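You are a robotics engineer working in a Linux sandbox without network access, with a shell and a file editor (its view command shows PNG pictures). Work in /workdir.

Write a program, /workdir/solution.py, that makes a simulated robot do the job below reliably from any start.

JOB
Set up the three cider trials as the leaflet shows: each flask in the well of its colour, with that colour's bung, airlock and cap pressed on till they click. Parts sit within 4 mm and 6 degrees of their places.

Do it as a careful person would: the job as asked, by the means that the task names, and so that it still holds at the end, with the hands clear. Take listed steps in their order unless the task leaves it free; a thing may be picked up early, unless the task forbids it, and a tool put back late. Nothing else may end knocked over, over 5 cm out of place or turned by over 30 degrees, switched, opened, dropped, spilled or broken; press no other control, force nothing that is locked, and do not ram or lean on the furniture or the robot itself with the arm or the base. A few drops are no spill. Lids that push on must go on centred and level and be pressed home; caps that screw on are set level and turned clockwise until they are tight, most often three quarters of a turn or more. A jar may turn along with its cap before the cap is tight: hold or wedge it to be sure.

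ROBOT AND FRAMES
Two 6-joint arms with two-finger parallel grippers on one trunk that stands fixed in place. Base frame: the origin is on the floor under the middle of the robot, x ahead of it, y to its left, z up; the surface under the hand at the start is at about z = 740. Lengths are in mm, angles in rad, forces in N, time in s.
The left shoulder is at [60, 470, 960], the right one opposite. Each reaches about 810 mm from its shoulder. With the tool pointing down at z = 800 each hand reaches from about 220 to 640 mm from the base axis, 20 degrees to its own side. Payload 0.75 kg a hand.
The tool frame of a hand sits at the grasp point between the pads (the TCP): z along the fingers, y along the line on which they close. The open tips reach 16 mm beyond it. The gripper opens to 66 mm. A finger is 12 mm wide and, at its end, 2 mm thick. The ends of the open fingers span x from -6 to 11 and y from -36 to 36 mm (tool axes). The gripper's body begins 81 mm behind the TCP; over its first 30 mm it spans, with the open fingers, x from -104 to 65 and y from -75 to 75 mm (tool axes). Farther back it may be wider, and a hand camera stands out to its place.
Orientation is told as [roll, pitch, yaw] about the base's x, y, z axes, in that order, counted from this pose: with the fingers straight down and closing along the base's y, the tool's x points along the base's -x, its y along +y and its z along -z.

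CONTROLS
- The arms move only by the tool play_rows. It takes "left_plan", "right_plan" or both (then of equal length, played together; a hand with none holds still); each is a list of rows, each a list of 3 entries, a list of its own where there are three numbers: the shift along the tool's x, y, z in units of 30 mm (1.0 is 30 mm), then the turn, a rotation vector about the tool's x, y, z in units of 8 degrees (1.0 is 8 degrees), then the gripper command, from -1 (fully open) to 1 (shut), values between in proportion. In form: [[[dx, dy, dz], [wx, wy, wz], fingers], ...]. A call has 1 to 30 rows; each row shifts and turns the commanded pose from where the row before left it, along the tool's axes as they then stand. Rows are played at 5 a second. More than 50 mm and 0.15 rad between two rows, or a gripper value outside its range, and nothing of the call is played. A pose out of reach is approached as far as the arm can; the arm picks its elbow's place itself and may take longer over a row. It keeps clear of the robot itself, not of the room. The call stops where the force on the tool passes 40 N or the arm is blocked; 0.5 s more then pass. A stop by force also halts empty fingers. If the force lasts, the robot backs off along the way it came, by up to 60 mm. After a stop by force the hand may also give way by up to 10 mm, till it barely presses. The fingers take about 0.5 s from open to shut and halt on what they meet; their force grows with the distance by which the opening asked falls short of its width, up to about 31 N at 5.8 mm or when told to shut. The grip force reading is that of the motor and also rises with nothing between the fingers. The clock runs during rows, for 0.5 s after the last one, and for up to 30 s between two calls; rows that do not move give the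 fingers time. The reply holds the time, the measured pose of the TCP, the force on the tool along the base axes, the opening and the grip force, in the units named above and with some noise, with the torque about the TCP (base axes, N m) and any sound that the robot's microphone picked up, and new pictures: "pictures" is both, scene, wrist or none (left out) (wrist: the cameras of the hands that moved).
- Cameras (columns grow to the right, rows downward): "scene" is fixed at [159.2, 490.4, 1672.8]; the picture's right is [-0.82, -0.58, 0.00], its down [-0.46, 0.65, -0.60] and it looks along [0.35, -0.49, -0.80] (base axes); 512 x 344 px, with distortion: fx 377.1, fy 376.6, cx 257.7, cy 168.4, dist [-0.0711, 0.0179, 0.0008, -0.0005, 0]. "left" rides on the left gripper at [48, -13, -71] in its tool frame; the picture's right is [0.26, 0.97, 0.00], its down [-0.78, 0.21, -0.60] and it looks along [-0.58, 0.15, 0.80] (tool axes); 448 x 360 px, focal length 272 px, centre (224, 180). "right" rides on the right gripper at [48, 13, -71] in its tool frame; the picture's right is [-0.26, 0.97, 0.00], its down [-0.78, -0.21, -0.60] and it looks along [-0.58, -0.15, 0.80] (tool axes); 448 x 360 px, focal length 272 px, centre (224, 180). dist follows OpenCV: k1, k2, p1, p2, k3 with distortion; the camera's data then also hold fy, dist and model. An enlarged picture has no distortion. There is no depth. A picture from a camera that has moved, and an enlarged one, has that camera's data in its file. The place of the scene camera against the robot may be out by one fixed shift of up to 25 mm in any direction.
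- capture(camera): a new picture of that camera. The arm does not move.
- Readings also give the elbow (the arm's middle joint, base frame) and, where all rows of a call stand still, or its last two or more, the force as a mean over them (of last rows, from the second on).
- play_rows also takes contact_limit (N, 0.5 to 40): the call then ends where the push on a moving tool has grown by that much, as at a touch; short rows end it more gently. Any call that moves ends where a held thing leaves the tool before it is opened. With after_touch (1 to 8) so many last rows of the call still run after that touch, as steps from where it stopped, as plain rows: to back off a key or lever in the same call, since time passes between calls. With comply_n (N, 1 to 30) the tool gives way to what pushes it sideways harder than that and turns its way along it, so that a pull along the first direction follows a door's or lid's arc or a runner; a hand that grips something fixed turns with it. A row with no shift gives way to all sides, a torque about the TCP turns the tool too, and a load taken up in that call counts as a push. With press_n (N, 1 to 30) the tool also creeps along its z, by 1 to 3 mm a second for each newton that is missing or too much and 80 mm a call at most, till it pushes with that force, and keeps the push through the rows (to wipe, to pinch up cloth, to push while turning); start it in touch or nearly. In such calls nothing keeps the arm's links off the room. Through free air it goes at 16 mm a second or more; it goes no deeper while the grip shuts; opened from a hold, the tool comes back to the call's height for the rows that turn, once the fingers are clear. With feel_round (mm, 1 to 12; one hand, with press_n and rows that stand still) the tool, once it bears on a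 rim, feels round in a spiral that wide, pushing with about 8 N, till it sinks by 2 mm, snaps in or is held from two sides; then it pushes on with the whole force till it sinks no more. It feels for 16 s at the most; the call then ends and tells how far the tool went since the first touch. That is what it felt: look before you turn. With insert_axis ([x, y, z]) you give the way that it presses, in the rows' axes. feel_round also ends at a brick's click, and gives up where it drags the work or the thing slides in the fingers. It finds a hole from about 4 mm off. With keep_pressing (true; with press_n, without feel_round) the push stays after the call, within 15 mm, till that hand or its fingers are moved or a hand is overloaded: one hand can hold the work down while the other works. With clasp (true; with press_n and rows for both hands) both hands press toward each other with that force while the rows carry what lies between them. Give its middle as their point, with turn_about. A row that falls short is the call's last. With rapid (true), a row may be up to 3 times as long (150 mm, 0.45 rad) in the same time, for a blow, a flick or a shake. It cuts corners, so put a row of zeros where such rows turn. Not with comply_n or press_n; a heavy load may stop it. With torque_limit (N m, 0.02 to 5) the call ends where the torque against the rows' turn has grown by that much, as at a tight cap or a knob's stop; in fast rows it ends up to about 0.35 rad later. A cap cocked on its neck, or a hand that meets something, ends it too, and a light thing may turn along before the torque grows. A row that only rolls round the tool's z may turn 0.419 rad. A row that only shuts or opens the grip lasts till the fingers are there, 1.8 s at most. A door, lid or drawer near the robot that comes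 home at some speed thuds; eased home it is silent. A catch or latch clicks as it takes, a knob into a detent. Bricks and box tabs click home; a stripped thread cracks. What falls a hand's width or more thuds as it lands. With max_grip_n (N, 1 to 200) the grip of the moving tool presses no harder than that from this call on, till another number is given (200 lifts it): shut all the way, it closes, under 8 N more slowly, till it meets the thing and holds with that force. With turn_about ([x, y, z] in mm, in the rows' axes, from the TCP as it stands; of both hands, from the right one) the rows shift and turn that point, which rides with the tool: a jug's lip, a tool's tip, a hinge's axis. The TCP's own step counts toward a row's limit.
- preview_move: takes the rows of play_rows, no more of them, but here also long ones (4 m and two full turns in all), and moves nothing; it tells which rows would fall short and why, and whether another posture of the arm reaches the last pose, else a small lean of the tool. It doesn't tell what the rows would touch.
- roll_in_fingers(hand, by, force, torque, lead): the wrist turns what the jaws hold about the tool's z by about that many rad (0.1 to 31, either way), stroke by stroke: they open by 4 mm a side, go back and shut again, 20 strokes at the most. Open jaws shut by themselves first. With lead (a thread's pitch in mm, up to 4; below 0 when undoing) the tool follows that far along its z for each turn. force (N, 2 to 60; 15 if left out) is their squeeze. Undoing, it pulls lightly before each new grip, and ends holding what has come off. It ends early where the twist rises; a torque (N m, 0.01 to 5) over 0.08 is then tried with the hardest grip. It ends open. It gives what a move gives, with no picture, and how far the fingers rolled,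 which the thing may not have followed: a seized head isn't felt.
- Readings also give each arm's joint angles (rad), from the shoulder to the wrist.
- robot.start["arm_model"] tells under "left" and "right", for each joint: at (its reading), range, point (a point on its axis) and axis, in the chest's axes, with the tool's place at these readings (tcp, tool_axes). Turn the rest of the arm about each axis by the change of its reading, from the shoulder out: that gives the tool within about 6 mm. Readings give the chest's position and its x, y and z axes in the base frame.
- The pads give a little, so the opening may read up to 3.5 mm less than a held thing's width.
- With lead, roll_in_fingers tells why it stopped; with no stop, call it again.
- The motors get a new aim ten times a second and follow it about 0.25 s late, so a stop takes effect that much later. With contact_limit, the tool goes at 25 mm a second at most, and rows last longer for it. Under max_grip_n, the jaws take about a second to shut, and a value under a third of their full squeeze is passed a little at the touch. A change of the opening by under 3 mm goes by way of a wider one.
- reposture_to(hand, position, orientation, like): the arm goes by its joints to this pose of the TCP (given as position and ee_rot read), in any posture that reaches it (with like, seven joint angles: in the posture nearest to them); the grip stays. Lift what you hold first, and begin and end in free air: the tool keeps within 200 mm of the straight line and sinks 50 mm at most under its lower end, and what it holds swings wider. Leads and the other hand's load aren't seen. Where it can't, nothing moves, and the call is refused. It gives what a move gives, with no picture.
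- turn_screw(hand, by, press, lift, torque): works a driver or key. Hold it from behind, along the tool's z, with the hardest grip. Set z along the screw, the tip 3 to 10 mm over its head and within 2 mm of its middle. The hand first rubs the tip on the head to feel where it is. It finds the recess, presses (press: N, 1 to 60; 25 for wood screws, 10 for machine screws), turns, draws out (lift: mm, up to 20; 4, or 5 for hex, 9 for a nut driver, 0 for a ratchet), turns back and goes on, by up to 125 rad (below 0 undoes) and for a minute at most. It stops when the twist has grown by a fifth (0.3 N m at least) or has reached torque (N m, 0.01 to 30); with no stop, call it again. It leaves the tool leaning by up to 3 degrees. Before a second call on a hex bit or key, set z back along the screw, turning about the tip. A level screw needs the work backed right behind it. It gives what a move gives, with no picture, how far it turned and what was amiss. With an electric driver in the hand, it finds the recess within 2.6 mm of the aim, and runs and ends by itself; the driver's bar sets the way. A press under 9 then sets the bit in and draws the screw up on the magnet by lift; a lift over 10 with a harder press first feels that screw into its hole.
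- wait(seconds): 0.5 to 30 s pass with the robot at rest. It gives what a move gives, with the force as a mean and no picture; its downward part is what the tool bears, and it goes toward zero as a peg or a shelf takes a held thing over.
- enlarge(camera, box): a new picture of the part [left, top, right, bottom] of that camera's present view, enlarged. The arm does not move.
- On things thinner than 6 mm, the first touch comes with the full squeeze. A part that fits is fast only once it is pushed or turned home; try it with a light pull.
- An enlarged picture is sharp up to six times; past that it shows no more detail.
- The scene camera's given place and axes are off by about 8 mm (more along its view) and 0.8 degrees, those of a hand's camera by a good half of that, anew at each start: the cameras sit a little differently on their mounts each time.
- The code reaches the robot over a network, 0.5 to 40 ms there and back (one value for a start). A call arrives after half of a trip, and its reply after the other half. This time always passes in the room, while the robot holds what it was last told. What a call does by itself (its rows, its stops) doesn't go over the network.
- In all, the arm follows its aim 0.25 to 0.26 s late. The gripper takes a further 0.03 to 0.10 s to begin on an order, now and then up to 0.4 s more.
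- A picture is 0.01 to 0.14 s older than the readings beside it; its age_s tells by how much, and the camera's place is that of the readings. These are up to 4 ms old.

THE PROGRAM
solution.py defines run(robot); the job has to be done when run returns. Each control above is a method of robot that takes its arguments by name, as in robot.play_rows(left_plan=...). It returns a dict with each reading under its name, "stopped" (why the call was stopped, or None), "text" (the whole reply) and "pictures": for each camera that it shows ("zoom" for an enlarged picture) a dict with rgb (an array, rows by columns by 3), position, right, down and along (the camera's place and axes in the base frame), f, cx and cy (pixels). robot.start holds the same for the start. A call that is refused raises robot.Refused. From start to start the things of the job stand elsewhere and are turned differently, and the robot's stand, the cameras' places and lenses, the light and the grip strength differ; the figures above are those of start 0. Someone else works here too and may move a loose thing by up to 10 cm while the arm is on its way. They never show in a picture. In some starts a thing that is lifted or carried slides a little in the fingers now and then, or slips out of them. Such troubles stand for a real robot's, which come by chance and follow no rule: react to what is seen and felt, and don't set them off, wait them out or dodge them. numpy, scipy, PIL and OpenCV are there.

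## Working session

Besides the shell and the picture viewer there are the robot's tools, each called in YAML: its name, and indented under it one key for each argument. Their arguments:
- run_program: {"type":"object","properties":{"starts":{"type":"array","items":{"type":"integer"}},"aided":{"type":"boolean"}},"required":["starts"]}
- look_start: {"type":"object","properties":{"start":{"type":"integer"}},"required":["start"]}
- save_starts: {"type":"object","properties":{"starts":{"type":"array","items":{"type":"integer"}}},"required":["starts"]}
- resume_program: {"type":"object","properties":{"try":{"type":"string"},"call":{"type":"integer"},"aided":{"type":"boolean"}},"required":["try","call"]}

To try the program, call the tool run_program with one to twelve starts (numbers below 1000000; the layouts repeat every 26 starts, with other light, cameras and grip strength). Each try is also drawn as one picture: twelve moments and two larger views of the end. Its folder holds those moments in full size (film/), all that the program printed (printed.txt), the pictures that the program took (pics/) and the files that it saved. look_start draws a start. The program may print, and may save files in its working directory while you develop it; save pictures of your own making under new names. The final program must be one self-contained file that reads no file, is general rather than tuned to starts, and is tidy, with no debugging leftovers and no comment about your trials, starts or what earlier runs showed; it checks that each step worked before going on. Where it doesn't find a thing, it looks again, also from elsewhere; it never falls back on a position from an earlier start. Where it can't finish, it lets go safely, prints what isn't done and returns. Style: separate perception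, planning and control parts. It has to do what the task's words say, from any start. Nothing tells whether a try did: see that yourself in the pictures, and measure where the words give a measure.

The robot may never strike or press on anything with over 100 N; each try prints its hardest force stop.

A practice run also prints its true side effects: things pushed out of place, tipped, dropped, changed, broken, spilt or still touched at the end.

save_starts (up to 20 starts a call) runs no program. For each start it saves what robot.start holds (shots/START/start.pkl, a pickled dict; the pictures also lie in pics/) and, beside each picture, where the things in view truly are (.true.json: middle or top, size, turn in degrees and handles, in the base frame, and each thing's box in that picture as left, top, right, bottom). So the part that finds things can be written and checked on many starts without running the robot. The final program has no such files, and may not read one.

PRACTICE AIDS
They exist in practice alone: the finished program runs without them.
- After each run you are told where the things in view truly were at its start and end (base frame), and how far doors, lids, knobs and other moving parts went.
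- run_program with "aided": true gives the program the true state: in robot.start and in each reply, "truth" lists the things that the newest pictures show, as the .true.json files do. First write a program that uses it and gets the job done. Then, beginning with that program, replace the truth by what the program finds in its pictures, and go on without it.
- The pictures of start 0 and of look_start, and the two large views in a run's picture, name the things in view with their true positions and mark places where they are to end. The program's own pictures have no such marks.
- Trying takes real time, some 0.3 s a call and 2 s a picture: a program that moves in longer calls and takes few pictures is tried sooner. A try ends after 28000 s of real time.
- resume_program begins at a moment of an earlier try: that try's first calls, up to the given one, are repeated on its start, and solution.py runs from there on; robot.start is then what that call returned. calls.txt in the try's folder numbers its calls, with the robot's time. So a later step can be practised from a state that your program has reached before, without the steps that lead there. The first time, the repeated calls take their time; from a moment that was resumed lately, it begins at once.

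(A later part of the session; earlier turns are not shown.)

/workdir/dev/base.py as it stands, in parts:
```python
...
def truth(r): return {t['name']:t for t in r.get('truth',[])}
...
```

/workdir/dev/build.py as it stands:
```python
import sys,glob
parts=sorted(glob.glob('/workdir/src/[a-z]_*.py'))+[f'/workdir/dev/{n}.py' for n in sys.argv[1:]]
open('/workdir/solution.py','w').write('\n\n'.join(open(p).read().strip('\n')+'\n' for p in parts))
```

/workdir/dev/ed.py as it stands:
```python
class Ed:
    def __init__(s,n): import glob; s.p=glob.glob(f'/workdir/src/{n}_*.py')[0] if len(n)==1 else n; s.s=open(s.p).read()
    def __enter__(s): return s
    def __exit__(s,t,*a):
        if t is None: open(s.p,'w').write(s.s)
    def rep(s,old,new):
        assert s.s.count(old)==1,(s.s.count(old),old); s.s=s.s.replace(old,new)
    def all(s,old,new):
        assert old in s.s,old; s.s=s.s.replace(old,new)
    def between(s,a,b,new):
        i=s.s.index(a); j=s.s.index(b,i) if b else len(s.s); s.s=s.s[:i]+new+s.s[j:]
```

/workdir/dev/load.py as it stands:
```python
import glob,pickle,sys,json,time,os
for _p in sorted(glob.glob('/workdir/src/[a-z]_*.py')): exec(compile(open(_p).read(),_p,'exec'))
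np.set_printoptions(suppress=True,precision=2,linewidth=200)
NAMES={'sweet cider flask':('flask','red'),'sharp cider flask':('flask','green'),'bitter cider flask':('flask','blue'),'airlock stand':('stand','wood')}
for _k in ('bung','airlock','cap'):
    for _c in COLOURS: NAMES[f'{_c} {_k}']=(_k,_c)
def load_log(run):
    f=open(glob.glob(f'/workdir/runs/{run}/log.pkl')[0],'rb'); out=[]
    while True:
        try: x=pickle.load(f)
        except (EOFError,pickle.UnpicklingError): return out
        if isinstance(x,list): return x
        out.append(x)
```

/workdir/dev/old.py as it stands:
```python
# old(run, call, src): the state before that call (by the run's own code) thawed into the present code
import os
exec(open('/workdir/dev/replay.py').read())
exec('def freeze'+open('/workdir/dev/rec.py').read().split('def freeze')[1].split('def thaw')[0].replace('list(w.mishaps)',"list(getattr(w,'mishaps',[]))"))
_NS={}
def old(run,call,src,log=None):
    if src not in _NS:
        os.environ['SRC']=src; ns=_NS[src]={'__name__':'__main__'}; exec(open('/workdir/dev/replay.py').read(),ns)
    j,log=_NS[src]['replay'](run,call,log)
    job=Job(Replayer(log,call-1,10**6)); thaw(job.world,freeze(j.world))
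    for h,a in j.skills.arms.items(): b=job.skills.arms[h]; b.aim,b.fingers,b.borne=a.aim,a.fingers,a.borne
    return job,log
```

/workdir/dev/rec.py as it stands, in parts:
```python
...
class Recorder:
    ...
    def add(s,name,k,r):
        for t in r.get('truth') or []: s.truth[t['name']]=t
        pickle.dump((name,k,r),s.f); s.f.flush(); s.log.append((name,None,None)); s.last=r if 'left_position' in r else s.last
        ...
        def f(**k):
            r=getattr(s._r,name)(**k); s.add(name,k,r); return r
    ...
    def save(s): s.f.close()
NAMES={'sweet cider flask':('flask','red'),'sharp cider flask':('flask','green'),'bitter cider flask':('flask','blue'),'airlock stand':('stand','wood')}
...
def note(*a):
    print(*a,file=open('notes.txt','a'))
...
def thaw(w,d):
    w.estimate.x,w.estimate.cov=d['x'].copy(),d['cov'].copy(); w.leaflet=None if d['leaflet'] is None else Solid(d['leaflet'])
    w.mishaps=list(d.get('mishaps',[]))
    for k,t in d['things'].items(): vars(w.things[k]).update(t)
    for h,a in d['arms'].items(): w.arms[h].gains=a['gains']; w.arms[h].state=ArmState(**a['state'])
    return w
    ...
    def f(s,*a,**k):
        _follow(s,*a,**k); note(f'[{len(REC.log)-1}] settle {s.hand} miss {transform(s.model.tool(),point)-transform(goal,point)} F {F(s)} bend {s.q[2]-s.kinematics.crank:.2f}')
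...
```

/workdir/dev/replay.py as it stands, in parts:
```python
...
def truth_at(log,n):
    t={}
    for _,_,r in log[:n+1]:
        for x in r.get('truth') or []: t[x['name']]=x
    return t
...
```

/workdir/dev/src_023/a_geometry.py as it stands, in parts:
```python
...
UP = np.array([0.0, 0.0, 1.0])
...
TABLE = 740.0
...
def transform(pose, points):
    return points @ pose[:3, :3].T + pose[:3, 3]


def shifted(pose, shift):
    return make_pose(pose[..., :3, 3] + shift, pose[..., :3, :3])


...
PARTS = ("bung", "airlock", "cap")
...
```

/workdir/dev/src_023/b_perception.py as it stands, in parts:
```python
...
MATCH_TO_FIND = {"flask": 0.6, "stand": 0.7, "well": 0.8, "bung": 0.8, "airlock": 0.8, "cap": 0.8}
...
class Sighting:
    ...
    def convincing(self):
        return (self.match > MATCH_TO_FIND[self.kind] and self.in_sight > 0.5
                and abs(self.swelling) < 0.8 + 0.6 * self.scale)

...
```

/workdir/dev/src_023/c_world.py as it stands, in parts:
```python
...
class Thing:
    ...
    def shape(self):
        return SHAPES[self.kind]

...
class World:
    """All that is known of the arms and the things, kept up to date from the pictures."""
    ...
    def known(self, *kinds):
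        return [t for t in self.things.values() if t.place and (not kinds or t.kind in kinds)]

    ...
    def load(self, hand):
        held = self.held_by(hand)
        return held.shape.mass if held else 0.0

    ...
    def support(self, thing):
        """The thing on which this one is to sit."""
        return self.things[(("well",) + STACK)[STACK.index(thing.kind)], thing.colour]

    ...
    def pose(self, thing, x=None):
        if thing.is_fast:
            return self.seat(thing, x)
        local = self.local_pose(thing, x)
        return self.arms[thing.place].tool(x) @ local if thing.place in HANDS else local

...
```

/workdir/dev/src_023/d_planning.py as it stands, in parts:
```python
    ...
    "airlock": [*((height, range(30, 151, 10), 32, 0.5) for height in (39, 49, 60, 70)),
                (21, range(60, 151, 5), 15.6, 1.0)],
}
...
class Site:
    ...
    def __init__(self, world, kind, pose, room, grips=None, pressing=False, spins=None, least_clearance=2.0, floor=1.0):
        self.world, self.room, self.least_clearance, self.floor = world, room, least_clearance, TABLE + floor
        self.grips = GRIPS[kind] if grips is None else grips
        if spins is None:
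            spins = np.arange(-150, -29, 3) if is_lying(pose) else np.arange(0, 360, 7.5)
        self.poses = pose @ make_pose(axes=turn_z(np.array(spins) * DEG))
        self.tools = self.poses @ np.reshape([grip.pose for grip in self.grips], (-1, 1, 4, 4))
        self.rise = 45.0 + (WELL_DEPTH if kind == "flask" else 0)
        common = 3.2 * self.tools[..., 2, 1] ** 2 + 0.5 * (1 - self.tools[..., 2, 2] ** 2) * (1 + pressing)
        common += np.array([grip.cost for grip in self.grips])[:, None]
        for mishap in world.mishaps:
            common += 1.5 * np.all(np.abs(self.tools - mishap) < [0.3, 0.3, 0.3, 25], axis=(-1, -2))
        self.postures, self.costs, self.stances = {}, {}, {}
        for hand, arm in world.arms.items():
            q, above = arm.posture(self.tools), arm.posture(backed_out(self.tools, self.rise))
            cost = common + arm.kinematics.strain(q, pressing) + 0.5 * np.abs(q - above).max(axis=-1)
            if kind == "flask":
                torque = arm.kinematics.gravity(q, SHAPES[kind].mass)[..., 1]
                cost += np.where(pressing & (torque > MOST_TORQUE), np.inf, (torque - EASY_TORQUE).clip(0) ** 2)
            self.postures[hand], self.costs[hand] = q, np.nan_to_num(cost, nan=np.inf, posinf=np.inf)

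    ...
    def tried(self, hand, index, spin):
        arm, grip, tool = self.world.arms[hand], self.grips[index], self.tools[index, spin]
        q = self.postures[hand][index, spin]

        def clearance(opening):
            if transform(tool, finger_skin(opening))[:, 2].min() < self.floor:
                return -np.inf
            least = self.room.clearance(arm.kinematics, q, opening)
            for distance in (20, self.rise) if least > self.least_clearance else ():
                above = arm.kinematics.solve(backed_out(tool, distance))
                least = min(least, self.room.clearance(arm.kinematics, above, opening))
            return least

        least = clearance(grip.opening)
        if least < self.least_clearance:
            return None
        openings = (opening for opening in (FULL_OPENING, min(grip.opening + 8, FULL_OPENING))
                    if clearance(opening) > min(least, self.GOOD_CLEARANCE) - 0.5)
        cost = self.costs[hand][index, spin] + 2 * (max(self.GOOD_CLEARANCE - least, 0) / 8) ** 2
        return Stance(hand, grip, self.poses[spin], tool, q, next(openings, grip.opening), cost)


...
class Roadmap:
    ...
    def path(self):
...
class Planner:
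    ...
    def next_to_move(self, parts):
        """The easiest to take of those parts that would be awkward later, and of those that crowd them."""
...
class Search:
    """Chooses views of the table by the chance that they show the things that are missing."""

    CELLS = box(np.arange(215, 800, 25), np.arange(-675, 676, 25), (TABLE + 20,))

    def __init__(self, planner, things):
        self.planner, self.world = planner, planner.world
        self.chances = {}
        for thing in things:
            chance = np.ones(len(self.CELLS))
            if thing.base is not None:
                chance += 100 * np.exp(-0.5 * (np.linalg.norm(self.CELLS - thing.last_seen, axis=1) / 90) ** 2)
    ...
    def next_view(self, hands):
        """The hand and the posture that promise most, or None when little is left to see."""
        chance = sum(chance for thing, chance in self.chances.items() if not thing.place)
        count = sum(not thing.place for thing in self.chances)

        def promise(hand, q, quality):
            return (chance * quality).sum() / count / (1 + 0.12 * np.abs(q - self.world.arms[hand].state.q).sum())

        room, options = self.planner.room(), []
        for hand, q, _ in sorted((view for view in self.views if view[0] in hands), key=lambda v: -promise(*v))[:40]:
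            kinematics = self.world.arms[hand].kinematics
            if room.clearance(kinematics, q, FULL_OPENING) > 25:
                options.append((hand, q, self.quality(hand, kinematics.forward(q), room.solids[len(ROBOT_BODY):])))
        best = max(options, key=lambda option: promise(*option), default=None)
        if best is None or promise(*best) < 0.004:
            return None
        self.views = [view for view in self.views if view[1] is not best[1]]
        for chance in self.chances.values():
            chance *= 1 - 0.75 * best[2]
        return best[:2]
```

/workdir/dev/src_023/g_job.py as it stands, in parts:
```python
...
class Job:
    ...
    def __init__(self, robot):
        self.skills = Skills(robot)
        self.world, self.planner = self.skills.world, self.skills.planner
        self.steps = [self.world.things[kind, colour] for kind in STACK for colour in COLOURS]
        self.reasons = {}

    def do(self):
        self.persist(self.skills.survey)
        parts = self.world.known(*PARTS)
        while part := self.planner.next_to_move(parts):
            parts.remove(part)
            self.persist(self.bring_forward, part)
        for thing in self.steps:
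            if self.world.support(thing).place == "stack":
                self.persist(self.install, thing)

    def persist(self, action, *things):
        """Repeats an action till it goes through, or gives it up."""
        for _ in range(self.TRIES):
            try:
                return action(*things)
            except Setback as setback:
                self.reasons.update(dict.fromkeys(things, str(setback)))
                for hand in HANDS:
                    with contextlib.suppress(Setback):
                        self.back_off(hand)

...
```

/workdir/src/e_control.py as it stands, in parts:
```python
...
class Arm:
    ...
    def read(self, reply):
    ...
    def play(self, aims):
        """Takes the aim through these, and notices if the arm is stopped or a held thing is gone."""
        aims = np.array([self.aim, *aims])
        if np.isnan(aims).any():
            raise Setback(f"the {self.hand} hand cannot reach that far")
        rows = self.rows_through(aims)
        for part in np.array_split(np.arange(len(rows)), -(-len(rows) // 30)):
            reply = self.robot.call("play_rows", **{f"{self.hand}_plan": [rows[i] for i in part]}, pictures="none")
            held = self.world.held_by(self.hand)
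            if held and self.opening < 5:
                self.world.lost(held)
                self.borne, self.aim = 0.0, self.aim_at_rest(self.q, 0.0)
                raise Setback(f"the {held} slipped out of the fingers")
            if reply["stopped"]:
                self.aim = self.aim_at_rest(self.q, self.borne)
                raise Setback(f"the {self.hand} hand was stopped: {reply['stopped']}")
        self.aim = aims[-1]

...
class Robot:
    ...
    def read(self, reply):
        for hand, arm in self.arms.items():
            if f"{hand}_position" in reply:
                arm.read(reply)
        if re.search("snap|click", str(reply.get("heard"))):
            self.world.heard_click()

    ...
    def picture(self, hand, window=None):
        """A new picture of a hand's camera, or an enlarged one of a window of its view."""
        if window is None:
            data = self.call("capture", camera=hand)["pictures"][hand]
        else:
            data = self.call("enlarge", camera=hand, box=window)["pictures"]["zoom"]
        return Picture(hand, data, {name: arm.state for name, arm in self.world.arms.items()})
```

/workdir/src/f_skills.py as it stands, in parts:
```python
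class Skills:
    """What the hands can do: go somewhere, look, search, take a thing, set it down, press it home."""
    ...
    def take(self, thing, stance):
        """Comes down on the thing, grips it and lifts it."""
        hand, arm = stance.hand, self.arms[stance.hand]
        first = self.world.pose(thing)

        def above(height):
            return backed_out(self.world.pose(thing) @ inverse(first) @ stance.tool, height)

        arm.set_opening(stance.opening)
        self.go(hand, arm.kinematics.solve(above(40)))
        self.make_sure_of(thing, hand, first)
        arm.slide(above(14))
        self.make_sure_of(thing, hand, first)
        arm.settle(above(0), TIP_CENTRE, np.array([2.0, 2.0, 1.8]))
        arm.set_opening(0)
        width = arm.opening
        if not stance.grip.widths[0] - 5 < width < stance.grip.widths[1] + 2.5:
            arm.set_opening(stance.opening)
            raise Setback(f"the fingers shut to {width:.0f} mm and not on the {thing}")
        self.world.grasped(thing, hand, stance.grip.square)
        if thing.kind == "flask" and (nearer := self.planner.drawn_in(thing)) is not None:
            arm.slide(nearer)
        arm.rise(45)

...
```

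View /workdir/dev/m.png

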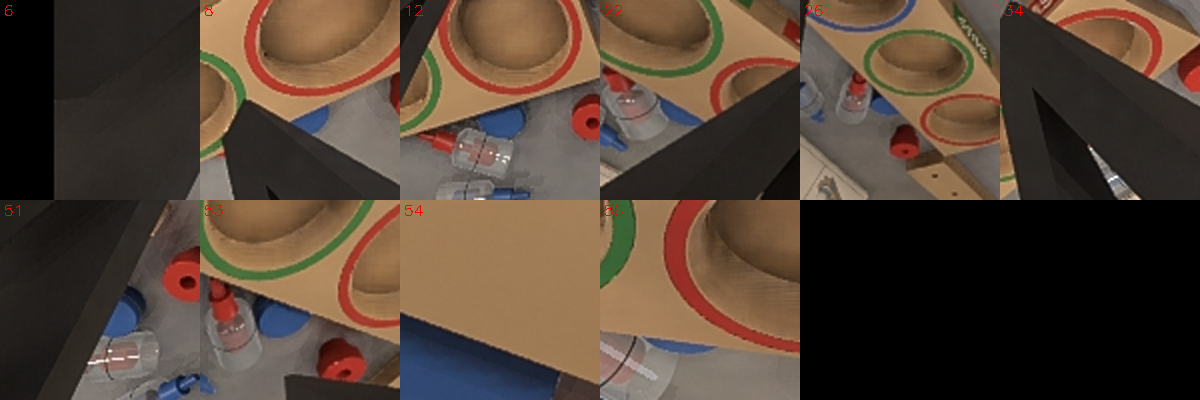

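```bash
cd /workdir; cat > /tmp/e.py <<'E'
exec(open('/workdir/dev/ed.py').read())
with Ed('b') as e:
    e.rep('''        return (self.match > MATCH_TO_FIND[self.kind] and self.in_sight > 0.5
                and abs(self.swelling) < 0.8 + 0.6 * self.scale)''','''        flawless = self.match > 0.95 and self.kind in ("bung", "cap")
        return (self.match > MATCH_TO_FIND[self.kind] and self.in_sight > (0.35 if flawless else 0.5)
                and abs(self.swelling) < 0.8 + 0.6 * self.scale)''')
with Ed('d') as e:
    e.rep('(TABLE + 20,))','(TABLE + 10,))')
    e.rep('promise(*best) < 0.004','promise(*best) < 0.0015')
    e.rep('''        cost = self.costs[hand][index, spin] + 2 * (max(self.GOOD_CLEARANCE - least, 0) / 8) ** 2
''','''        cost = self.costs[hand][index, spin] + 2 * (max(self.GOOD_CLEARANCE - least, 0) / 8) ** 2 + max(-least, 0)
''')
    e.rep('''                (21, range(60, 151, 5), 15.6, 1.0)],''','''                (21, range(60, 151, 5), 15.6, 1.0), (8, range(60, 121, 10), 7.6, 3.0)],''')
    e.rep('''common += 1.5 * np.all(np.abs(self.tools - mishap) < [0.3, 0.3, 0.3, 25], axis=(-1, -2))''','''common += 2.0 * np.all(np.abs(self.tools - mishap)[..., 2:] < [0.25, 15], axis=(-1, -2))''')
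with Ed('e') as e:
    e.rep('if held and self.opening < 5:','if held and self.opening < 3:')
with Ed('f') as e:
    e.rep('stance.grip.widths[0] - 5 < width','stance.grip.widths[0] - 4.5 < width')
with Ed('g') as e:
    e.rep('''        self.reasons = {}
''','''        self.brought_forward, self.reasons = set(), {}
''')
    e.between('''        parts = self.world.known(*PARTS)''','''    def persist''','''        for thing in self.steps:
            if thing.kind == "flask":
                self.clear_the_way()
            if self.world.support(thing).place == "stack":
                self.persist(self.install, thing)

    def clear_the_way(self):
        """Moves those parts that would be awkward to take once the stacks stand."""
        while part := self.planner.next_to_move([p for p in self.world.known(*PARTS) if p not in self.brought_forward]):
            self.brought_forward.add(part)
            self.persist(self.bring_forward, part)

''')
E
python /tmp/e.py; cat >> dev/rec.py <<'E'
_msure=Skills.make_sure_of
def _ms(s,t,h,pose):
    if t.kind=='flask' and FLASKPICS: s.robot.picture(h); note(f'[{len(REC.log)-1}] flaskpic {t}')
    return _msure(s,t,h,pose)
FLASKPICS=True
Skills.make_sure_of=_ms
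E
cat > dev/mklay2.py <<'E'
# adds layouts from the survey checkpoints of aided runs
exec(open('/workdir/dev/old.py').read())
exec(open('/workdir/dev/rec.py').read().split('def note')[0].split('    def save(s): s.f.close()\n')[1])
out=pickle.load(open('/workdir/dev/layouts.pkl','rb'))
for d in sorted(glob.glob('/workdir/runs/02[2-9]_start*')):
    run=os.path.basename(d); n=int(run.split('start')[1])%26
    if n in out or not os.path.exists(d+'/cp_survey.pkl'): continue
    cp=pickle.load(open(d+'/cp_survey.pkl','rb')); w=thaw(World(cp['start']),cp['world']); log=load_log(run); truth=truth_at(log,30)
    if not truth: continue
    e=np.median([transform(w.pose(w.things[NAMES[k]]),UP*w.things[NAMES[k]].shape.height/2)-t['centre'] for k,t in truth.items() if k in NAMES and w.things[NAMES[k]].place],axis=0)*[1,1,0]
    out[n]=dict(things={k:shifted(w.pose(t),-e) for k,t in w.things.items() if t.place},leaflet=w.leaflet.corners-e); print(run,n,len(out[n]['things']))
pickle.dump(out,open('/workdir/dev/layouts.pkl','wb'))
E
OMP_NUM_THREADS=1 python dev/mklay2.py; (OMP_NUM_THREADS=1 python dev/sim1.py 11 0 16 &  OMP_NUM_THREADS=1 python dev/sim1.py 9 12; wait) | grep -v three | cut -c1-150
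```

```text
022_start10 10 16
022_start6 6 16
023_start37 11 16
023_start40 14 16
023_start41 15 16
11 63s 305 1956 baR0.1>T0.1 raL10.3[w8]>T0.5 gfR0.2>0.9 rfR0.1>T0.1 rfL0.3>0.7 bfR0.3>0.4 gbL0.3>1.2 rbL0.3>1.1 bbR0.2>0.6 gaL0.7>0.8 raL0.7>0.8 baR0.
9 98s 340 2381 gaL0.0>T0.5 raL7.7[w32]>T0.1 baL6.8[w16]>T0.4 bcL6.8[w39]>T0.3 gfR0.5>0.7 rfR0.1>T0.1 rfL0.1>0.1 bfR0.1>0.1 gbL0.6>0.9 rbL1.5>0.7 bbL0.
0 48s 336 2219 gaL0.1>T0.1 baL0.2>T0.1 bcL1.8>T0.7 raR13.6[w32]>T1.5 gfR0.2>1.0 rfR0.1>T0.1 rfL0.2>0.8 bfR0.1>0.2 gbL0.8>1.2 rbL0.1>0.8 bbR0.1>0.5 gaL
12 72s 327 2186 gbL0.0>T0.0 baR0.8>T0.3 raL3.0[w16]>T0.1 gaL4.5[w32]>T0.6 gfR0.1>0.2 rfR0.8>0.9 bfR0.1>0.1 gbR0.1>0.6 rbR0.2>1.1 bbR0.0>0.5 gaR0.8>1.0
16 65s 327 2183 bcR0.4>T0.0 gbL0.7>T0.2 baR2.0[w32]>T0.7 raL7.1[w8]>T0.4 gfR0.4>0.3 rfR0.2>0.2 bfR0.1>0.1 gbR0.1>0.5 rbL0.8>1.1 bbR0.1>0.6 gaR1.2>1.3 
```

```bash
cd /workdir; python dev/build.py rec full; rm -rf dev/src_024; cp -r src dev/src_024
```

```text
(no output)
```

run_program:
  starts: [63,42,61,52,44,45,47,48,50,51,27,28]
  aided: true

```text
start 63: the program ran to its end; ended at 872 s after 545 calls; force stops 0; side effects: none; picture: runs/024_start63/film.png
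truly, at the start (base frame, mm): sweet cider flask middle [385.0, -230.0, 805.0], turned 120.0 degrees; sharp cider flask middle [588.0, -400.0, 805.0], turned 73.0 degrees; bitter cider flask middle [647.0, -280.0, 805.0], turned -66.0 degrees; red bung middle [729.0, 264.0, 754.0], turned 163.0 degrees; red airlock middle [621.0, 92.0, 756.0], turned 17.0 degrees; red cap middle [373.0, 204.0, 748.0], turned 16.0 degrees; green bung middle [751.0, 383.0, 754.0], turned 28.0 degrees; green airlock middle [433.0, 348.0, 756.0], turned -29.0 degrees; green cap middle [492.0, 254.0, 748.0], turned 140.0 degrees; blue bung middle [306.0, 98.0, 754.0], turned -93.0 degrees; blue airlock middle [356.0, 21.0, 756.0], turned 115.0 degrees; blue cap middle [370.0, -52.0, 748.0], turned -117.0 degrees; airlock stand middle [645.0, 235.0, 750.0], turned -90.0 degrees
truly, at the end (base frame, mm): sharp cider flask middle [544.0, -50.0, 815.0], turned 104.0 degrees; bitter cider flask middle [545.0, -159.0, 815.0], turned -51.0 degrees; red airlock middle [544.0, 60.0, 919.0], turned -31.0 degrees; red cap middle [544.0, 60.0, 955.0], turned -171.0 degrees; green bung middle [544.0, -50.0, 881.0], turned -9.0 degrees; green airlock middle [544.0, -50.0, 919.0], turned 52.0 degrees; green cap middle [544.0, -50.0, 955.0], turned -3.0 degrees; blue bung middle [545.0, -159.0, 881.0], turned -130.0 degrees; blue airlock middle [545.0, -159.0, 919.0], turned 116.0 degrees; blue cap middle [545.0, -159.0, 955.0], turned -132.0 degrees
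The three trials are set up.
1416s 546 calls; relay ba | relay ra | relay rf | 420:the left hand does not get where it is sent | relay gc

start 42: the program ran to its end; ended at 1084 s after 682 calls; force stops 0; side effects: none; picture: runs/024_start42/film.png
truly, at the start (base frame, mm): sweet cider flask middle [304.0, -305.0, 805.0], turned 58.0 degrees; sharp cider flask middle [665.0, -594.0, 805.0], turned 86.0 degrees; bitter cider flask middle [410.0, -510.0, 805.0], turned 0.0 degrees; red bung middle [455.0, 233.0, 754.0], turned 163.0 degrees; red airlock middle [694.0, 100.0, 756.0], turned -22.0 degrees; red cap middle [380.0, -42.0, 748.0], turned 118.0 degrees; green bung middle [529.0, -13.0, 754.0], turned 28.0 degrees; green airlock middle [382.0, 59.0, 756.0], turned -12.0 degrees; green cap middle [320.0, -139.0, 748.0], turned -176.0 degrees; blue bung middle [294.0, 98.0, 754.0], turned 104.0 degrees; blue airlock middle [596.0, -56.0, 756.0], turned 152.0 degrees; blue cap middle [577.0, -193.0, 748.0], turned -97.0 degrees
truly, at the end (base frame, mm): sweet cider flask middle [495.0, -90.0, 815.0], turned 65.0 degrees; sharp cider flask middle [494.0, -200.0, 815.0], turned 136.0 degrees; bitter cider flask middle [494.0, -309.0, 815.0], turned 30.0 degrees; red bung middle [423.0, 200.0, 755.0], turned -151.0 degrees; red cap middle [380.0, -42.0, 748.0], turned 118.0 degrees; green bung middle [494.0, -200.0, 881.0], turned -113.0 degrees; green airlock middle [494.0, -200.0, 919.0], turned 125.0 degrees; green cap middle [494.0, -200.0, 955.0], turned 167.0 degrees; blue bung middle [494.0, -309.0, 881.0], turned 59.0 degrees; blue airlock middle [494.0, -309.0, 919.0], turned 52.0 degrees; blue cap middle [494.0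, -309.0, 955.0], turned -82.0 degrees
Not done: the red bung is not in place; the red bung is nowhere to be seen.
Not done: the red airlock is not in place; what it goes on is not there.
Not done: the red cap is not in place; what it goes on is not there.
1668s 683 calls; 52:the blue cap is not where it was | relay bc | relay gb | relay ba | relay ra | 280:the red bung slipped out of the fingers | 320:the red bung is nowhere to be seen | 360:the red bung is nowhere to be seen | 401:the red bung is nowhere to be seen | 437:the red bung is nowhere to be seen | 475:the red bung is nowhere to be seen | 512:the red bung is nowhere to be seen

start 61: the program ran to its end; ended at 1025 s after 592 calls; force stops 0; side effects: none; picture: runs/024_start61/film.png
truly, at the start (base frame, mm): sweet cider flask middle [480.0, -355.0, 805.0], turned 90.0 degrees; sharp cider flask middle [674.0, -284.0, 805.0], turned -146.0 degrees; bitter cider flask middle [304.0, -97.0, 805.0], turned 132.0 degrees; red bung middle [589.0, 141.0, 754.0], turned -23.0 degrees; red airlock middle [584.0, 30.0, 756.0], turned -41.0 degrees; red cap middle [507.0, 325.0, 748.0], turned 140.0 degrees; green bung middle [393.0, 434.0, 754.0], turned 56.0 degrees; green airlock middle [392.0, 101.0, 756.0], turned 47.0 degrees; green cap middle [350.0, 23.0, 748.0], turned -70.0 degrees; blue bung middle [347.0, 281.0, 754.0], turned 53.0 degrees; blue airlock middle [640.0, 25.0, 756.0], turned -14.0 degrees; blue cap middle [569.0, 69.0, 748.0], turned 89.0 degrees; airlock stand middle [595.0, 285.0, 750.0], turned -90.0 degrees
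truly, at the end (base frame, mm): sweet cider flask middle [496.0, 109.0, 815.0], turned 178.0 degrees; sharp cider flask middle [495.0, -1.0, 815.0], turned -116.0 degrees; bitter cider flask middle [494.0, -110.0, 815.0], turned 117.0 degrees; red bung middle [496.0, 109.0, 881.0], turned 23.0 degrees; red airlock middle [496.0, 109.0, 919.0], turned -144.0 degrees; red cap middle [496.0, 109.0, 955.0], turned 118.0 degrees; green bung middle [495.0, -1.0, 881.0], turned -147.0 degrees; green airlock middle [495.0, -1.0, 919.0], turned 166.0 degrees; green cap middle [495.0, -1.0, 955.0], turned -59.0 degrees; blue bung middle [494.0, -110.0, 881.0], turned -132.0 degrees; blue airlock middle [494.0, -110.0, 919.0], turned 87.0 degrees; blue cap middle [494.0, -110.0, 955.0], turned -133.0 degrees
The three trials are set up.
1548s 593 calls; relay ga | relay ra | relay bc | 107:the left hand does not get where it is sent | relay ba | relay rf | 403:the red airlock slipped out of the fingers | relay ra

start 52: the program ran to its end; ended at 826 s after 545 calls; force stops 0; side effects: none; picture: runs/024_start52/film.png
truly, at the start (base frame, mm): sweet cider flask middle [560.0, -334.0, 805.0], turned -138.0 degrees; sharp cider flask middle [594.0, -478.0, 805.0], turned -139.0 degrees; bitter cider flask middle [342.0, -168.0, 805.0], turned 104.0 degrees; red bung middle [450.0, 134.0, 754.0], turned 35.0 degrees; red airlock middle [630.0, -28.0, 756.0], turned -24.0 degrees; red cap middle [445.0, 226.0, 748.0], turned -126.0 degrees; green bung middle [520.0, 319.0, 754.0], turned 145.0 degrees; green airlock middle [531.0, 203.0, 756.0], turned 92.0 degrees; green cap middle [608.0, 412.0, 748.0], turned 125.0 degrees; blue bung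 middle [436.0, -121.0, 754.0], turned -50.0 degrees; blue airlock middle [313.0, 217.0, 756.0], turned 124.0 degrees; blue cap middle [659.0, 92.0, 748.0], turned 81.0 degrees; airlock stand middle [645.0, 235.0, 750.0], turned -90.0 degrees
truly, at the end (base frame, mm): sweet cider flask middle [544.0, 60.0, 815.0], turned -55.0 degrees; sharp cider flask middle [546.0, -51.0, 815.0], turned -95.0 degrees; bitter cider flask middle [544.0, -161.0, 815.0], turned 90.0 degrees; red bung middle [544.0, 60.0, 881.0], turned 35.0 degrees; red airlock middle [544.0, 60.0, 919.0], turned -98.0 degrees; red cap middle [544.0, 60.0, 955.0], turned -88.0 degrees; green bung middle [546.0, -51.0, 881.0], turned -20.0 degrees; green airlock middle [546.0, -51.0, 919.0], turned 35.0 degrees; green cap middle [546.0, -51.0, 955.0], turned 178.0 degrees; blue bung middle [544.0, -161.0, 881.0], turned -57.0 degrees; blue airlock middle [544.0, -161.0, 919.0], turned 133.0 degrees; blue cap middle [544.0, -161.0, 955.0], turned -84.0 degrees
The three trials are set up.
1286s 546 calls; relay ga | relay ba | relay ra | relay bc | relay rf | 421:noclick blue airlock

start 44: the program ran to its end; ended at 785 s after 541 calls; force stops 0; side effects: none; picture: runs/024_start44/film.png
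truly, at the start (base frame, mm): sweet cider flask middle [606.0, -394.0, 805.0], turned -152.0 degrees; sharp cider flask middle [381.0, -406.0, 805.0], turned 68.0 degrees; bitter cider flask middle [328.0, -241.0, 805.0], turned 90.0 degrees; red bung middle [613.0, 72.0, 754.0], turned -149.0 degrees; red airlock middle [615.0, -142.0, 756.0], turned -166.0 degrees; red cap middle [385.0, 118.0, 748.0], turned 178.0 degrees; green bung middle [461.0, 427.0, 754.0], turned 39.0 degrees; green airlock middle [476.0, 326.0, 756.0], turned 79.0 degrees; green cap middle [272.0, 386.0, 748.0], turned -82.0 degrees; blue bung middle [495.0, 244.0, 754.0], turned -127.0 degrees; blue airlock middle [359.0, 219.0, 756.0], turned 125.0 degrees; blue cap middle [682.0, 403.0, 748.0], turned -104.0 degrees
truly, at the end (base frame, mm): sweet cider flask middle [494.0, 110.0, 815.0], turned -59.0 degrees; sharp cider flask middle [494.0, 1.0, 815.0], turned -67.0 degrees; bitter cider flask middle [493.0, -110.0, 815.0], turned 91.0 degrees; red bung middle [494.0, 110.0, 881.0], turned -149.0 degrees; red airlock middle [494.0, 110.0, 919.0], turned 154.0 degrees; green bung middle [494.0, 1.0, 881.0], turned 39.0 degrees; green cap middle [494.0, 1.0, 955.0], turned 92.0 degrees; blue bung middle [493.0, -110.0, 881.0], turned -31.0 degrees; blue airlock middle [493.0, -110.0, 919.0], turned 32.0 degrees; blue cap middle [493.0, -110.0, 955.0], turned -89.0 degrees
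The three trials are set up.
1259s 542 calls; relay rb | relay ra | relay rf | 132:the fingers shut to 0 mm and not on the red  | 166:noclick red flask | 482:noclick red cap

start 45: the program ran to its end; ended at 680 s after 455 calls; force stops 0; side effects: none; picture: runs/024_start45/film.png
truly, at the start (base frame, mm): sweet cider flask middle [310.0, -230.0, 805.0], turned 153.0 degrees; sharp cider flask middle [575.0, -337.0, 805.0], turned -150.0 degrees; bitter cider flask middle [589.0, -210.0, 805.0], turned -4.0 degrees; red bung middle [393.0, 446.0, 754.0], turned -93.0 degrees; red airlock middle [352.0, 286.0, 756.0], turned -2.0 degrees; red cap middle [398.0, 99.0, 748.0], turned -77.0 degrees; green bung middle [533.0, 471.0, 754.0], turned 123.0 degrees; green airlock middle [648.0, 432.0, 756.0], turned -124.0 degrees; green cap middle [411.0, 312.0, 748.0], turned 147.0 degrees; blue bung middle [344.0, 40.0, 754.0], turned -13.0 degrees; blue airlock middle [307.0, 120.0, 756.0], turned 10.0 degrees; blue cap middle [727.0, 327.0, 748.0], turned 96.0 degrees; airlock stand middle [595.0, 285.0, 750.0], turned -90.0 degrees
truly, at the end (base frame, mm): sharp cider flask middle [495.0, -1.0, 815.0], turned -119.0 degrees; bitter cider flask middle [494.0, -109.0, 815.0], turned 11.0 degrees; red cap middle [494.0, 110.0, 955.0], turned -75.0 degrees; green bung middle [495.0, -1.0, 881.0], turned 49.0 degrees; green airlock middle [495.0, -1.0, 919.0], turned 44.0 degrees; green cap middle [495.0, -1.0, 955.0], turned -68.0 degrees; blue bung middle [494.0, -109.0, 881.0], turned -36.0 degrees; blue airlock middle [494.0, -109.0, 919.0], turned 42.0 degrees; blue cap middle [494.0, -109.0, 955.0], turned 88.0 degrees
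The three trials are set up.
1062s 456 calls; relay rf

start 47: the program ran to its end; ended at 816 s after 495 calls; force stops 0; side effects: none; picture: runs/024_start47/film.png
truly, at the start (base frame, mm): sweet cider flask middle [558.0, -350.0, 805.0], turned -26.0 degrees; sharp cider flask middle [298.0, -50.0, 805.0], turned 21.0 degrees; bitter cider flask middle [607.0, -216.0, 805.0], turned 109.0 degrees; red bung middle [329.0, 85.0, 754.0], turned -24.0 degrees; red airlock middle [355.0, 114.0, 756.0], turned 71.0 degrees; red cap middle [483.0, 296.0, 748.0], turned 19.0 degrees; green bung middle [691.0, 429.0, 754.0], turned 107.0 degrees; green airlock middle [372.0, 298.0, 756.0], turned -106.0 degrees; green cap middle [703.0, 322.0, 748.0], turned 32.0 degrees; blue bung middle [522.0, 414.0, 754.0], turned 6.0 degrees; blue airlock middle [493.0, 512.0, 756.0], turned 12.0 degrees; blue cap middle [637.0, 78.0, 748.0], turned -80.0 degrees; airlock stand middle [595.0, 285.0, 750.0], turned -90.0 degrees
truly, at the end (base frame, mm): sweet cider flask middle [558.0, -350.0, 805.0], turned -26.0 degrees; sharp cider flask middle [298.0, -50.0, 805.0], turned 21.0 degrees; bitter cider flask middle [607.0, -216.0, 805.0], turned 109.0 degrees; red bung middle [329.0, 85.0, 754.0], turned -24.0 degrees; red cap middle [483.0, 296.0, 748.0], turned 19.0 degrees; green bung middle [691.0, 429.0, 754.0], turned 107.0 degrees; green airlock middle [359.0, 368.0, 756.0], turned 90.0 degrees; green cap middle [703.0, 322.0, 748.0], turned 32.0 degrees; blue bung middle [522.0, 414.0, 754.0], turned 6.0 degrees; blue airlock middle [493.0, 512.0, 756.0], turned 12.0 degrees; blue cap middle [637.0, 78.0, 748.0], turned -80.0 degrees
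Not done: the green flask is not in place; no hand can bring the green flask to its place.
Not done: the red flask is not in place; no hand can bring the red flask to its place.
Not done: the blue flask is not in place; the blue flask is nowhere to be seen.
Not done: the green bung is not in place; what it goes on is not there.
Not done: the red bung is not in place; what it goes on is not there.
Not done: the blue bung is not in place; what it goes on is not there.
Not done: the green airlock is not in place; what it goes on is not there.
Not done: the red airlock is not in place; what it goes on is not there.
Not done: the blue airlock is not in place; what it goes on is not there.
Not done: the green cap is not in place; what it goes on is not there.
Not done: the red cap is not in place; what it goes on is not there.
Not done: the blue cap is not in place; what it goes on is not there.
1419s 496 calls; relay ga | relay ra | 101:no hand can bring the green flask to its pla | 101:no hand can bring the green flask to its pla | 101:no hand can bring the green flask to its pla | 101:no hand can bring the green flask to its pla | 101:no hand can bring the green flask to its pla | 101:no hand can bring the green flask to its pla | 101:no hand can bring the green flask to its pla | 101:no hand can bring the red flask to its place | 101:no hand can bring the red flask to its place | 101:no hand can bring the red flask to its place | 101:no hand can bring the red flask to its place | 101:no hand can bring the red flask to its place | 101:no hand can bring the red flask to its place | 101:no hand can bring the red flask to its place | 178:the blue flask is nowhere to be seen | 229:the blue flask is nowhere to be seen | 278:the blue flask is nowhere to be seen | 339:the blue flask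 is nowhere to be

start 48: the program ran to its end; ended at 912 s after 565 calls; force stops 0; side effects: none; picture: runs/024_start48/film.png
truly, at the start (base frame, mm): sweet cider flask middle [392.0, -398.0, 805.0], turned 105.0 degrees; sharp cider flask middle [670.0, -395.0, 805.0], turned 91.0 degrees; bitter cider flask middle [598.0, -248.0, 805.0], turned -46.0 degrees; red bung middle [430.0, 186.0, 754.0], turned -179.0 degrees; red airlock middle [415.0, -24.0, 756.0], turned 169.0 degrees; red cap middle [477.0, 328.0, 748.0], turned -46.0 degrees; green bung middle [459.0, 123.0, 754.0], turned 3.0 degrees; green airlock middle [714.0, 178.0, 756.0], turned 98.0 degrees; green cap middle [446.0, 243.0, 748.0], turned 173.0 degrees; blue bung middle [340.0, 263.0, 754.0], turned 72.0 degrees; blue airlock middle [333.0, 1.0, 756.0], turned 118.0 degrees; blue cap middle [387.0, -179.0, 748.0], turned -128.0 degrees; airlock stand middle [595.0, 185.0, 750.0], turned -90.0 degrees
truly, at the end (base frame, mm): sweet cider flask middle [495.0, 10.0, 815.0], turned -29.0 degrees; sharp cider flask middle [495.0, -100.0, 815.0], turned 121.0 degrees; bitter cider flask middle [494.0, -209.0, 815.0], turned -39.0 degrees; red bung middle [495.0, 10.0, 881.0], turned 174.0 degrees; red airlock middle [495.0, 10.0, 919.0], turned 65.0 degrees; red cap middle [495.0, 10.0, 955.0], turned -22.0 degrees; green bung middle [495.0, -100.0, 881.0], turned 93.0 degrees; green airlock middle [495.0, -100.0, 919.0], turned 131.0 degrees; green cap middle [495.0, -100.0, 955.0], turned 18.0 degrees; blue bung middle [494.0, -209.0, 881.0], turned 26.0 degrees; blue airlock middle [494.0, -209.0, 919.0], turned 117.0 degrees; blue cap middle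 [494.0, -209.0, 955.0], turned -126.0 degrees
The three trials are set up.
1454s 566 calls; relay ba | relay bb | relay ga | relay ra | 335:the left hand does not get where it is sent | relay ga | 475:noclick green cap

start 50: the program ran to its end; ended at 796 s after 511 calls; force stops 0; side effects: none; picture: runs/024_start50/film.png
truly, at the start (base frame, mm): sweet cider flask middle [579.0, -410.0, 805.0], turned -87.0 degrees; sharp cider flask middle [606.0, -237.0, 805.0], turned -10.0 degrees; bitter cider flask middle [350.0, -298.0, 805.0], turned 122.0 degrees; red bung middle [355.0, -149.0, 754.0], turned 83.0 degrees; red airlock middle [349.0, 103.0, 756.0], turned -119.0 degrees; red cap middle [290.0, 240.0, 748.0], turned 32.0 degrees; green bung middle [478.0, 225.0, 754.0], turned -27.0 degrees; green airlock middle [682.0, 183.0, 756.0], turned 135.0 degrees; green cap middle [476.0, 349.0, 748.0], turned 37.0 degrees; blue bung middle [499.0, 120.0, 754.0], turned 80.0 degrees; blue airlock middle [569.0, 301.0, 756.0], turned 168.0 degrees; blue cap middle [344.0, 14.0, 748.0], turned 129.0 degrees; airlock stand middle [595.0, 135.0, 750.0], turned -90.0 degrees
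truly, at the end (base frame, mm): sweet cider flask middle [495.0, -40.0, 815.0], turned -52.0 degrees; sharp cider flask middle [496.0, -150.0, 815.0], turned 5.0 degrees; bitter cider flask middle [495.0, -259.0, 815.0], turned 114.0 degrees; red bung middle [495.0, -40.0, 881.0], turned 83.0 degrees; red airlock middle [495.0, -40.0, 919.0], turned 55.0 degrees; red cap middle [495.0, -40.0, 955.0], turned -132.0 degrees; green bung middle [496.0, -150.0, 881.0], turned 64.0 degrees; green airlock middle [496.0, -150.0, 919.0], turned 72.0 degrees; green cap middle [496.0, -150.0, 955.0], turned -46.0 degrees; blue bung middle [495.0, -259.0, 881.0], turned 7.0 degrees; blue airlock middle [495.0, -259.0, 919.0], turned 108.0 degrees; blue cap middle [495.0, -259.0, 955.0], turned 105.0 degrees
The three trials are set up.
1244s 512 calls; relay bb | relay gc | relay ba | relay ga

start 51: the program ran to its end; ended at 786 s after 528 calls; force stops 0; side effects: none; picture: runs/024_start51/film.png
truly, at the start (base frame, mm): sweet cider flask middle [454.0, -276.0, 805.0], turned 70.0 degrees; sharp cider flask middle [548.0, -400.0, 805.0], turned -103.0 degrees; bitter cider flask middle [342.0, -16.0, 805.0], turned 20.0 degrees; red bung middle [408.0, 275.0, 754.0], turned 20.0 degrees; red airlock middle [350.0, 490.0, 756.0], turned -49.0 degrees; red cap middle [304.0, 141.0, 748.0], turned -84.0 degrees; green bung middle [511.0, 343.0, 754.0], turned -143.0 degrees; green airlock middle [686.0, 382.0, 756.0], turned -165.0 degrees; green cap middle [491.0, 259.0, 748.0], turned -156.0 degrees; blue bung middle [380.0, 364.0, 754.0], turned -80.0 degrees; blue airlock middle [545.0, 509.0, 756.0], turned -28.0 degrees; blue cap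 middle [390.0, 89.0, 748.0], turned -49.0 degrees; airlock stand middle [595.0, 285.0, 750.0], turned -90.0 degrees; cider trial leaflet middle [756.0, -104.0, 873.0], turned -103.0 degrees
truly, at the end (base frame, mm): sweet cider flask middle [494.0, 109.0, 815.0], turned 130.0 degrees; sharp cider flask middle [495.0, 1.0, 815.0], turned -64.0 degrees; bitter cider flask middle [494.0, -110.0, 815.0], turned -3.0 degrees; red bung middle [494.0, 109.0, 881.0], turned 11.0 degrees; red airlock middle [494.0, 109.0, 919.0], turned 53.0 degrees; red cap middle [494.0, 109.0, 955.0], turned -69.0 degrees; green bung middle [495.0, 1.0, 881.0], turned -174.0 degrees; green airlock middle [495.0, 1.0, 919.0], turned 48.0 degrees; green cap middle [495.0, 1.0, 955.0], turned 151.0 degrees; blue bung middle [494.0, -110.0, 881.0], turned 7.0 degrees; blue airlock middle [494.0, -110.0, 919.0], turned 35.0 degrees; blue cap middle [494.0, -110.0, 955.0], turned -66.0 degrees
The three trials are set up.
1238s 529 calls; relay ra | relay rf | 265:noclick blue bung | 279:the left hand does not get where it is sent | relay bb

start 27: the program ran to its end; ended at 746 s after 495 calls; force stops 0; side effects: none; picture: runs/024_start27/film.png
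truly, at the start (base frame, mm): sweet cider flask middle [617.0, -402.0, 805.0], turned -85.0 degrees; sharp cider flask middle [327.0, 19.0, 805.0], turned 136.0 degrees; bitter cider flask middle [373.0, -252.0, 805.0], turned 56.0 degrees; red bung middle [680.0, 307.0, 754.0], turned -139.0 degrees; red airlock middle [310.0, 165.0, 756.0], turned -50.0 degrees; red cap middle [512.0, 452.0, 748.0], turned -11.0 degrees; green bung middle [512.0, 231.0, 754.0], turned -104.0 degrees; green airlock middle [460.0, 315.0, 756.0], turned 125.0 degrees; green cap middle [332.0, 260.0, 748.0], turned -57.0 degrees; blue bung middle [577.0, 152.0, 754.0], turned 95.0 degrees; blue airlock middle [274.0, 366.0, 756.0], turned 152.0 degrees; blue cap middle [414.0, 215.0, 748.0], turned -114.0 degrees; airlock stand middle [595.0, 285.0, 750.0], turned -90.0 degrees; cider trial leaflet middle [728.0, -70.0, 873.0], turned -86.0 degrees
truly, at the end (base frame, mm): sweet cider flask middle [494.0, 110.0, 815.0], turned -10.0 degrees; sharp cider flask middle [494.0, 1.0, 815.0], turned 141.0 degrees; bitter cider flask middle [496.0, -110.0, 815.0], turned 56.0 degrees; red airlock middle [494.0, 110.0, 919.0], turned 58.0 degrees; red cap middle [494.0, 110.0, 955.0], turned -58.0 degrees; green bung middle [494.0, 1.0, 881.0], turned -120.0 degrees; green airlock middle [494.0, 1.0, 919.0], turned 45.0 degrees; green cap middle [494.0, 1.0, 955.0], turned 137.0 degrees; blue bung middle [496.0, -110.0, 881.0], turned -23.0 degrees; blue airlock middle [496.0, -110.0, 919.0], turned 33.0 degrees; blue cap middle [496.0, -110.0, 955.0], turned -8.0 degrees; airlock stand middle [595.0, 285.0, 750.0], turned -90.0 degrees
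The three trials are set up.
1181s 496 calls; relay bb | relay ra | relay rf

start 28: the program ran to its end; ended at 780 s after 515 calls; force stops 0; side effects: none; picture: runs/024_start28/film.png
truly, at the start (base frame, mm): sweet cider flask middle [611.0, -418.0, 805.0], turned -111.0 degrees; sharp cider flask middle [453.0, -497.0, 805.0], turned 85.0 degrees; bitter cider flask middle [590.0, -212.0, 805.0], turned 69.0 degrees; red bung middle [494.0, 375.0, 754.0], turned -76.0 degrees; red airlock middle [616.0, 33.0, 756.0], turned -3.0 degrees; red cap middle [536.0, 318.0, 748.0], turned 177.0 degrees; green bung middle [396.0, 301.0, 754.0], turned -103.0 degrees; green airlock middle [502.0, 131.0, 756.0], turned -119.0 degrees; green cap middle [282.0, -15.0, 748.0], turned 177.0 degrees; blue bung middle [381.0, -16.0, 754.0], turned -138.0 degrees; blue airlock middle [614.0, -100.0, 756.0], turned 27.0 degrees; blue cap middle [378.0, -169.0, 748.0], turned -91.0 degrees; airlock stand middle [595.0, 185.0, 750.0], turned -90.0 degrees
truly, at the end (base frame, mm): sweet cider flask middle [494.0, 10.0, 815.0], turned -72.0 degrees; sharp cider flask middle [495.0, -100.0, 815.0], turned -118.0 degrees; bitter cider flask middle [496.0, -211.0, 815.0], turned 78.0 degrees; red bung middle [494.0, 10.0, 881.0], turned -79.0 degrees; red airlock middle [494.0, 10.0, 919.0], turned 17.0 degrees; red cap middle [494.0, 10.0, 955.0], turned 118.0 degrees; green bung middle [495.0, -100.0, 881.0], turned 29.0 degrees; green airlock middle [495.0, -100.0, 919.0], turned 51.0 degrees; green cap middle [495.0, -100.0, 955.0], turned 133.0 degrees; blue bung middle [496.0, -211.0, 881.0], turned -162.0 degrees; blue airlock middle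 [496.0, -211.0, 919.0], turned 49.0 degrees; blue cap middle [495.0, -210.0, 956.0], turned -140.0 degrees
The three trials are set up.
1243s 516 calls; relay ra | relay ba | 82:the green flask slipped out of the fingers | 168:the blue flask slipped out of the fingers
```

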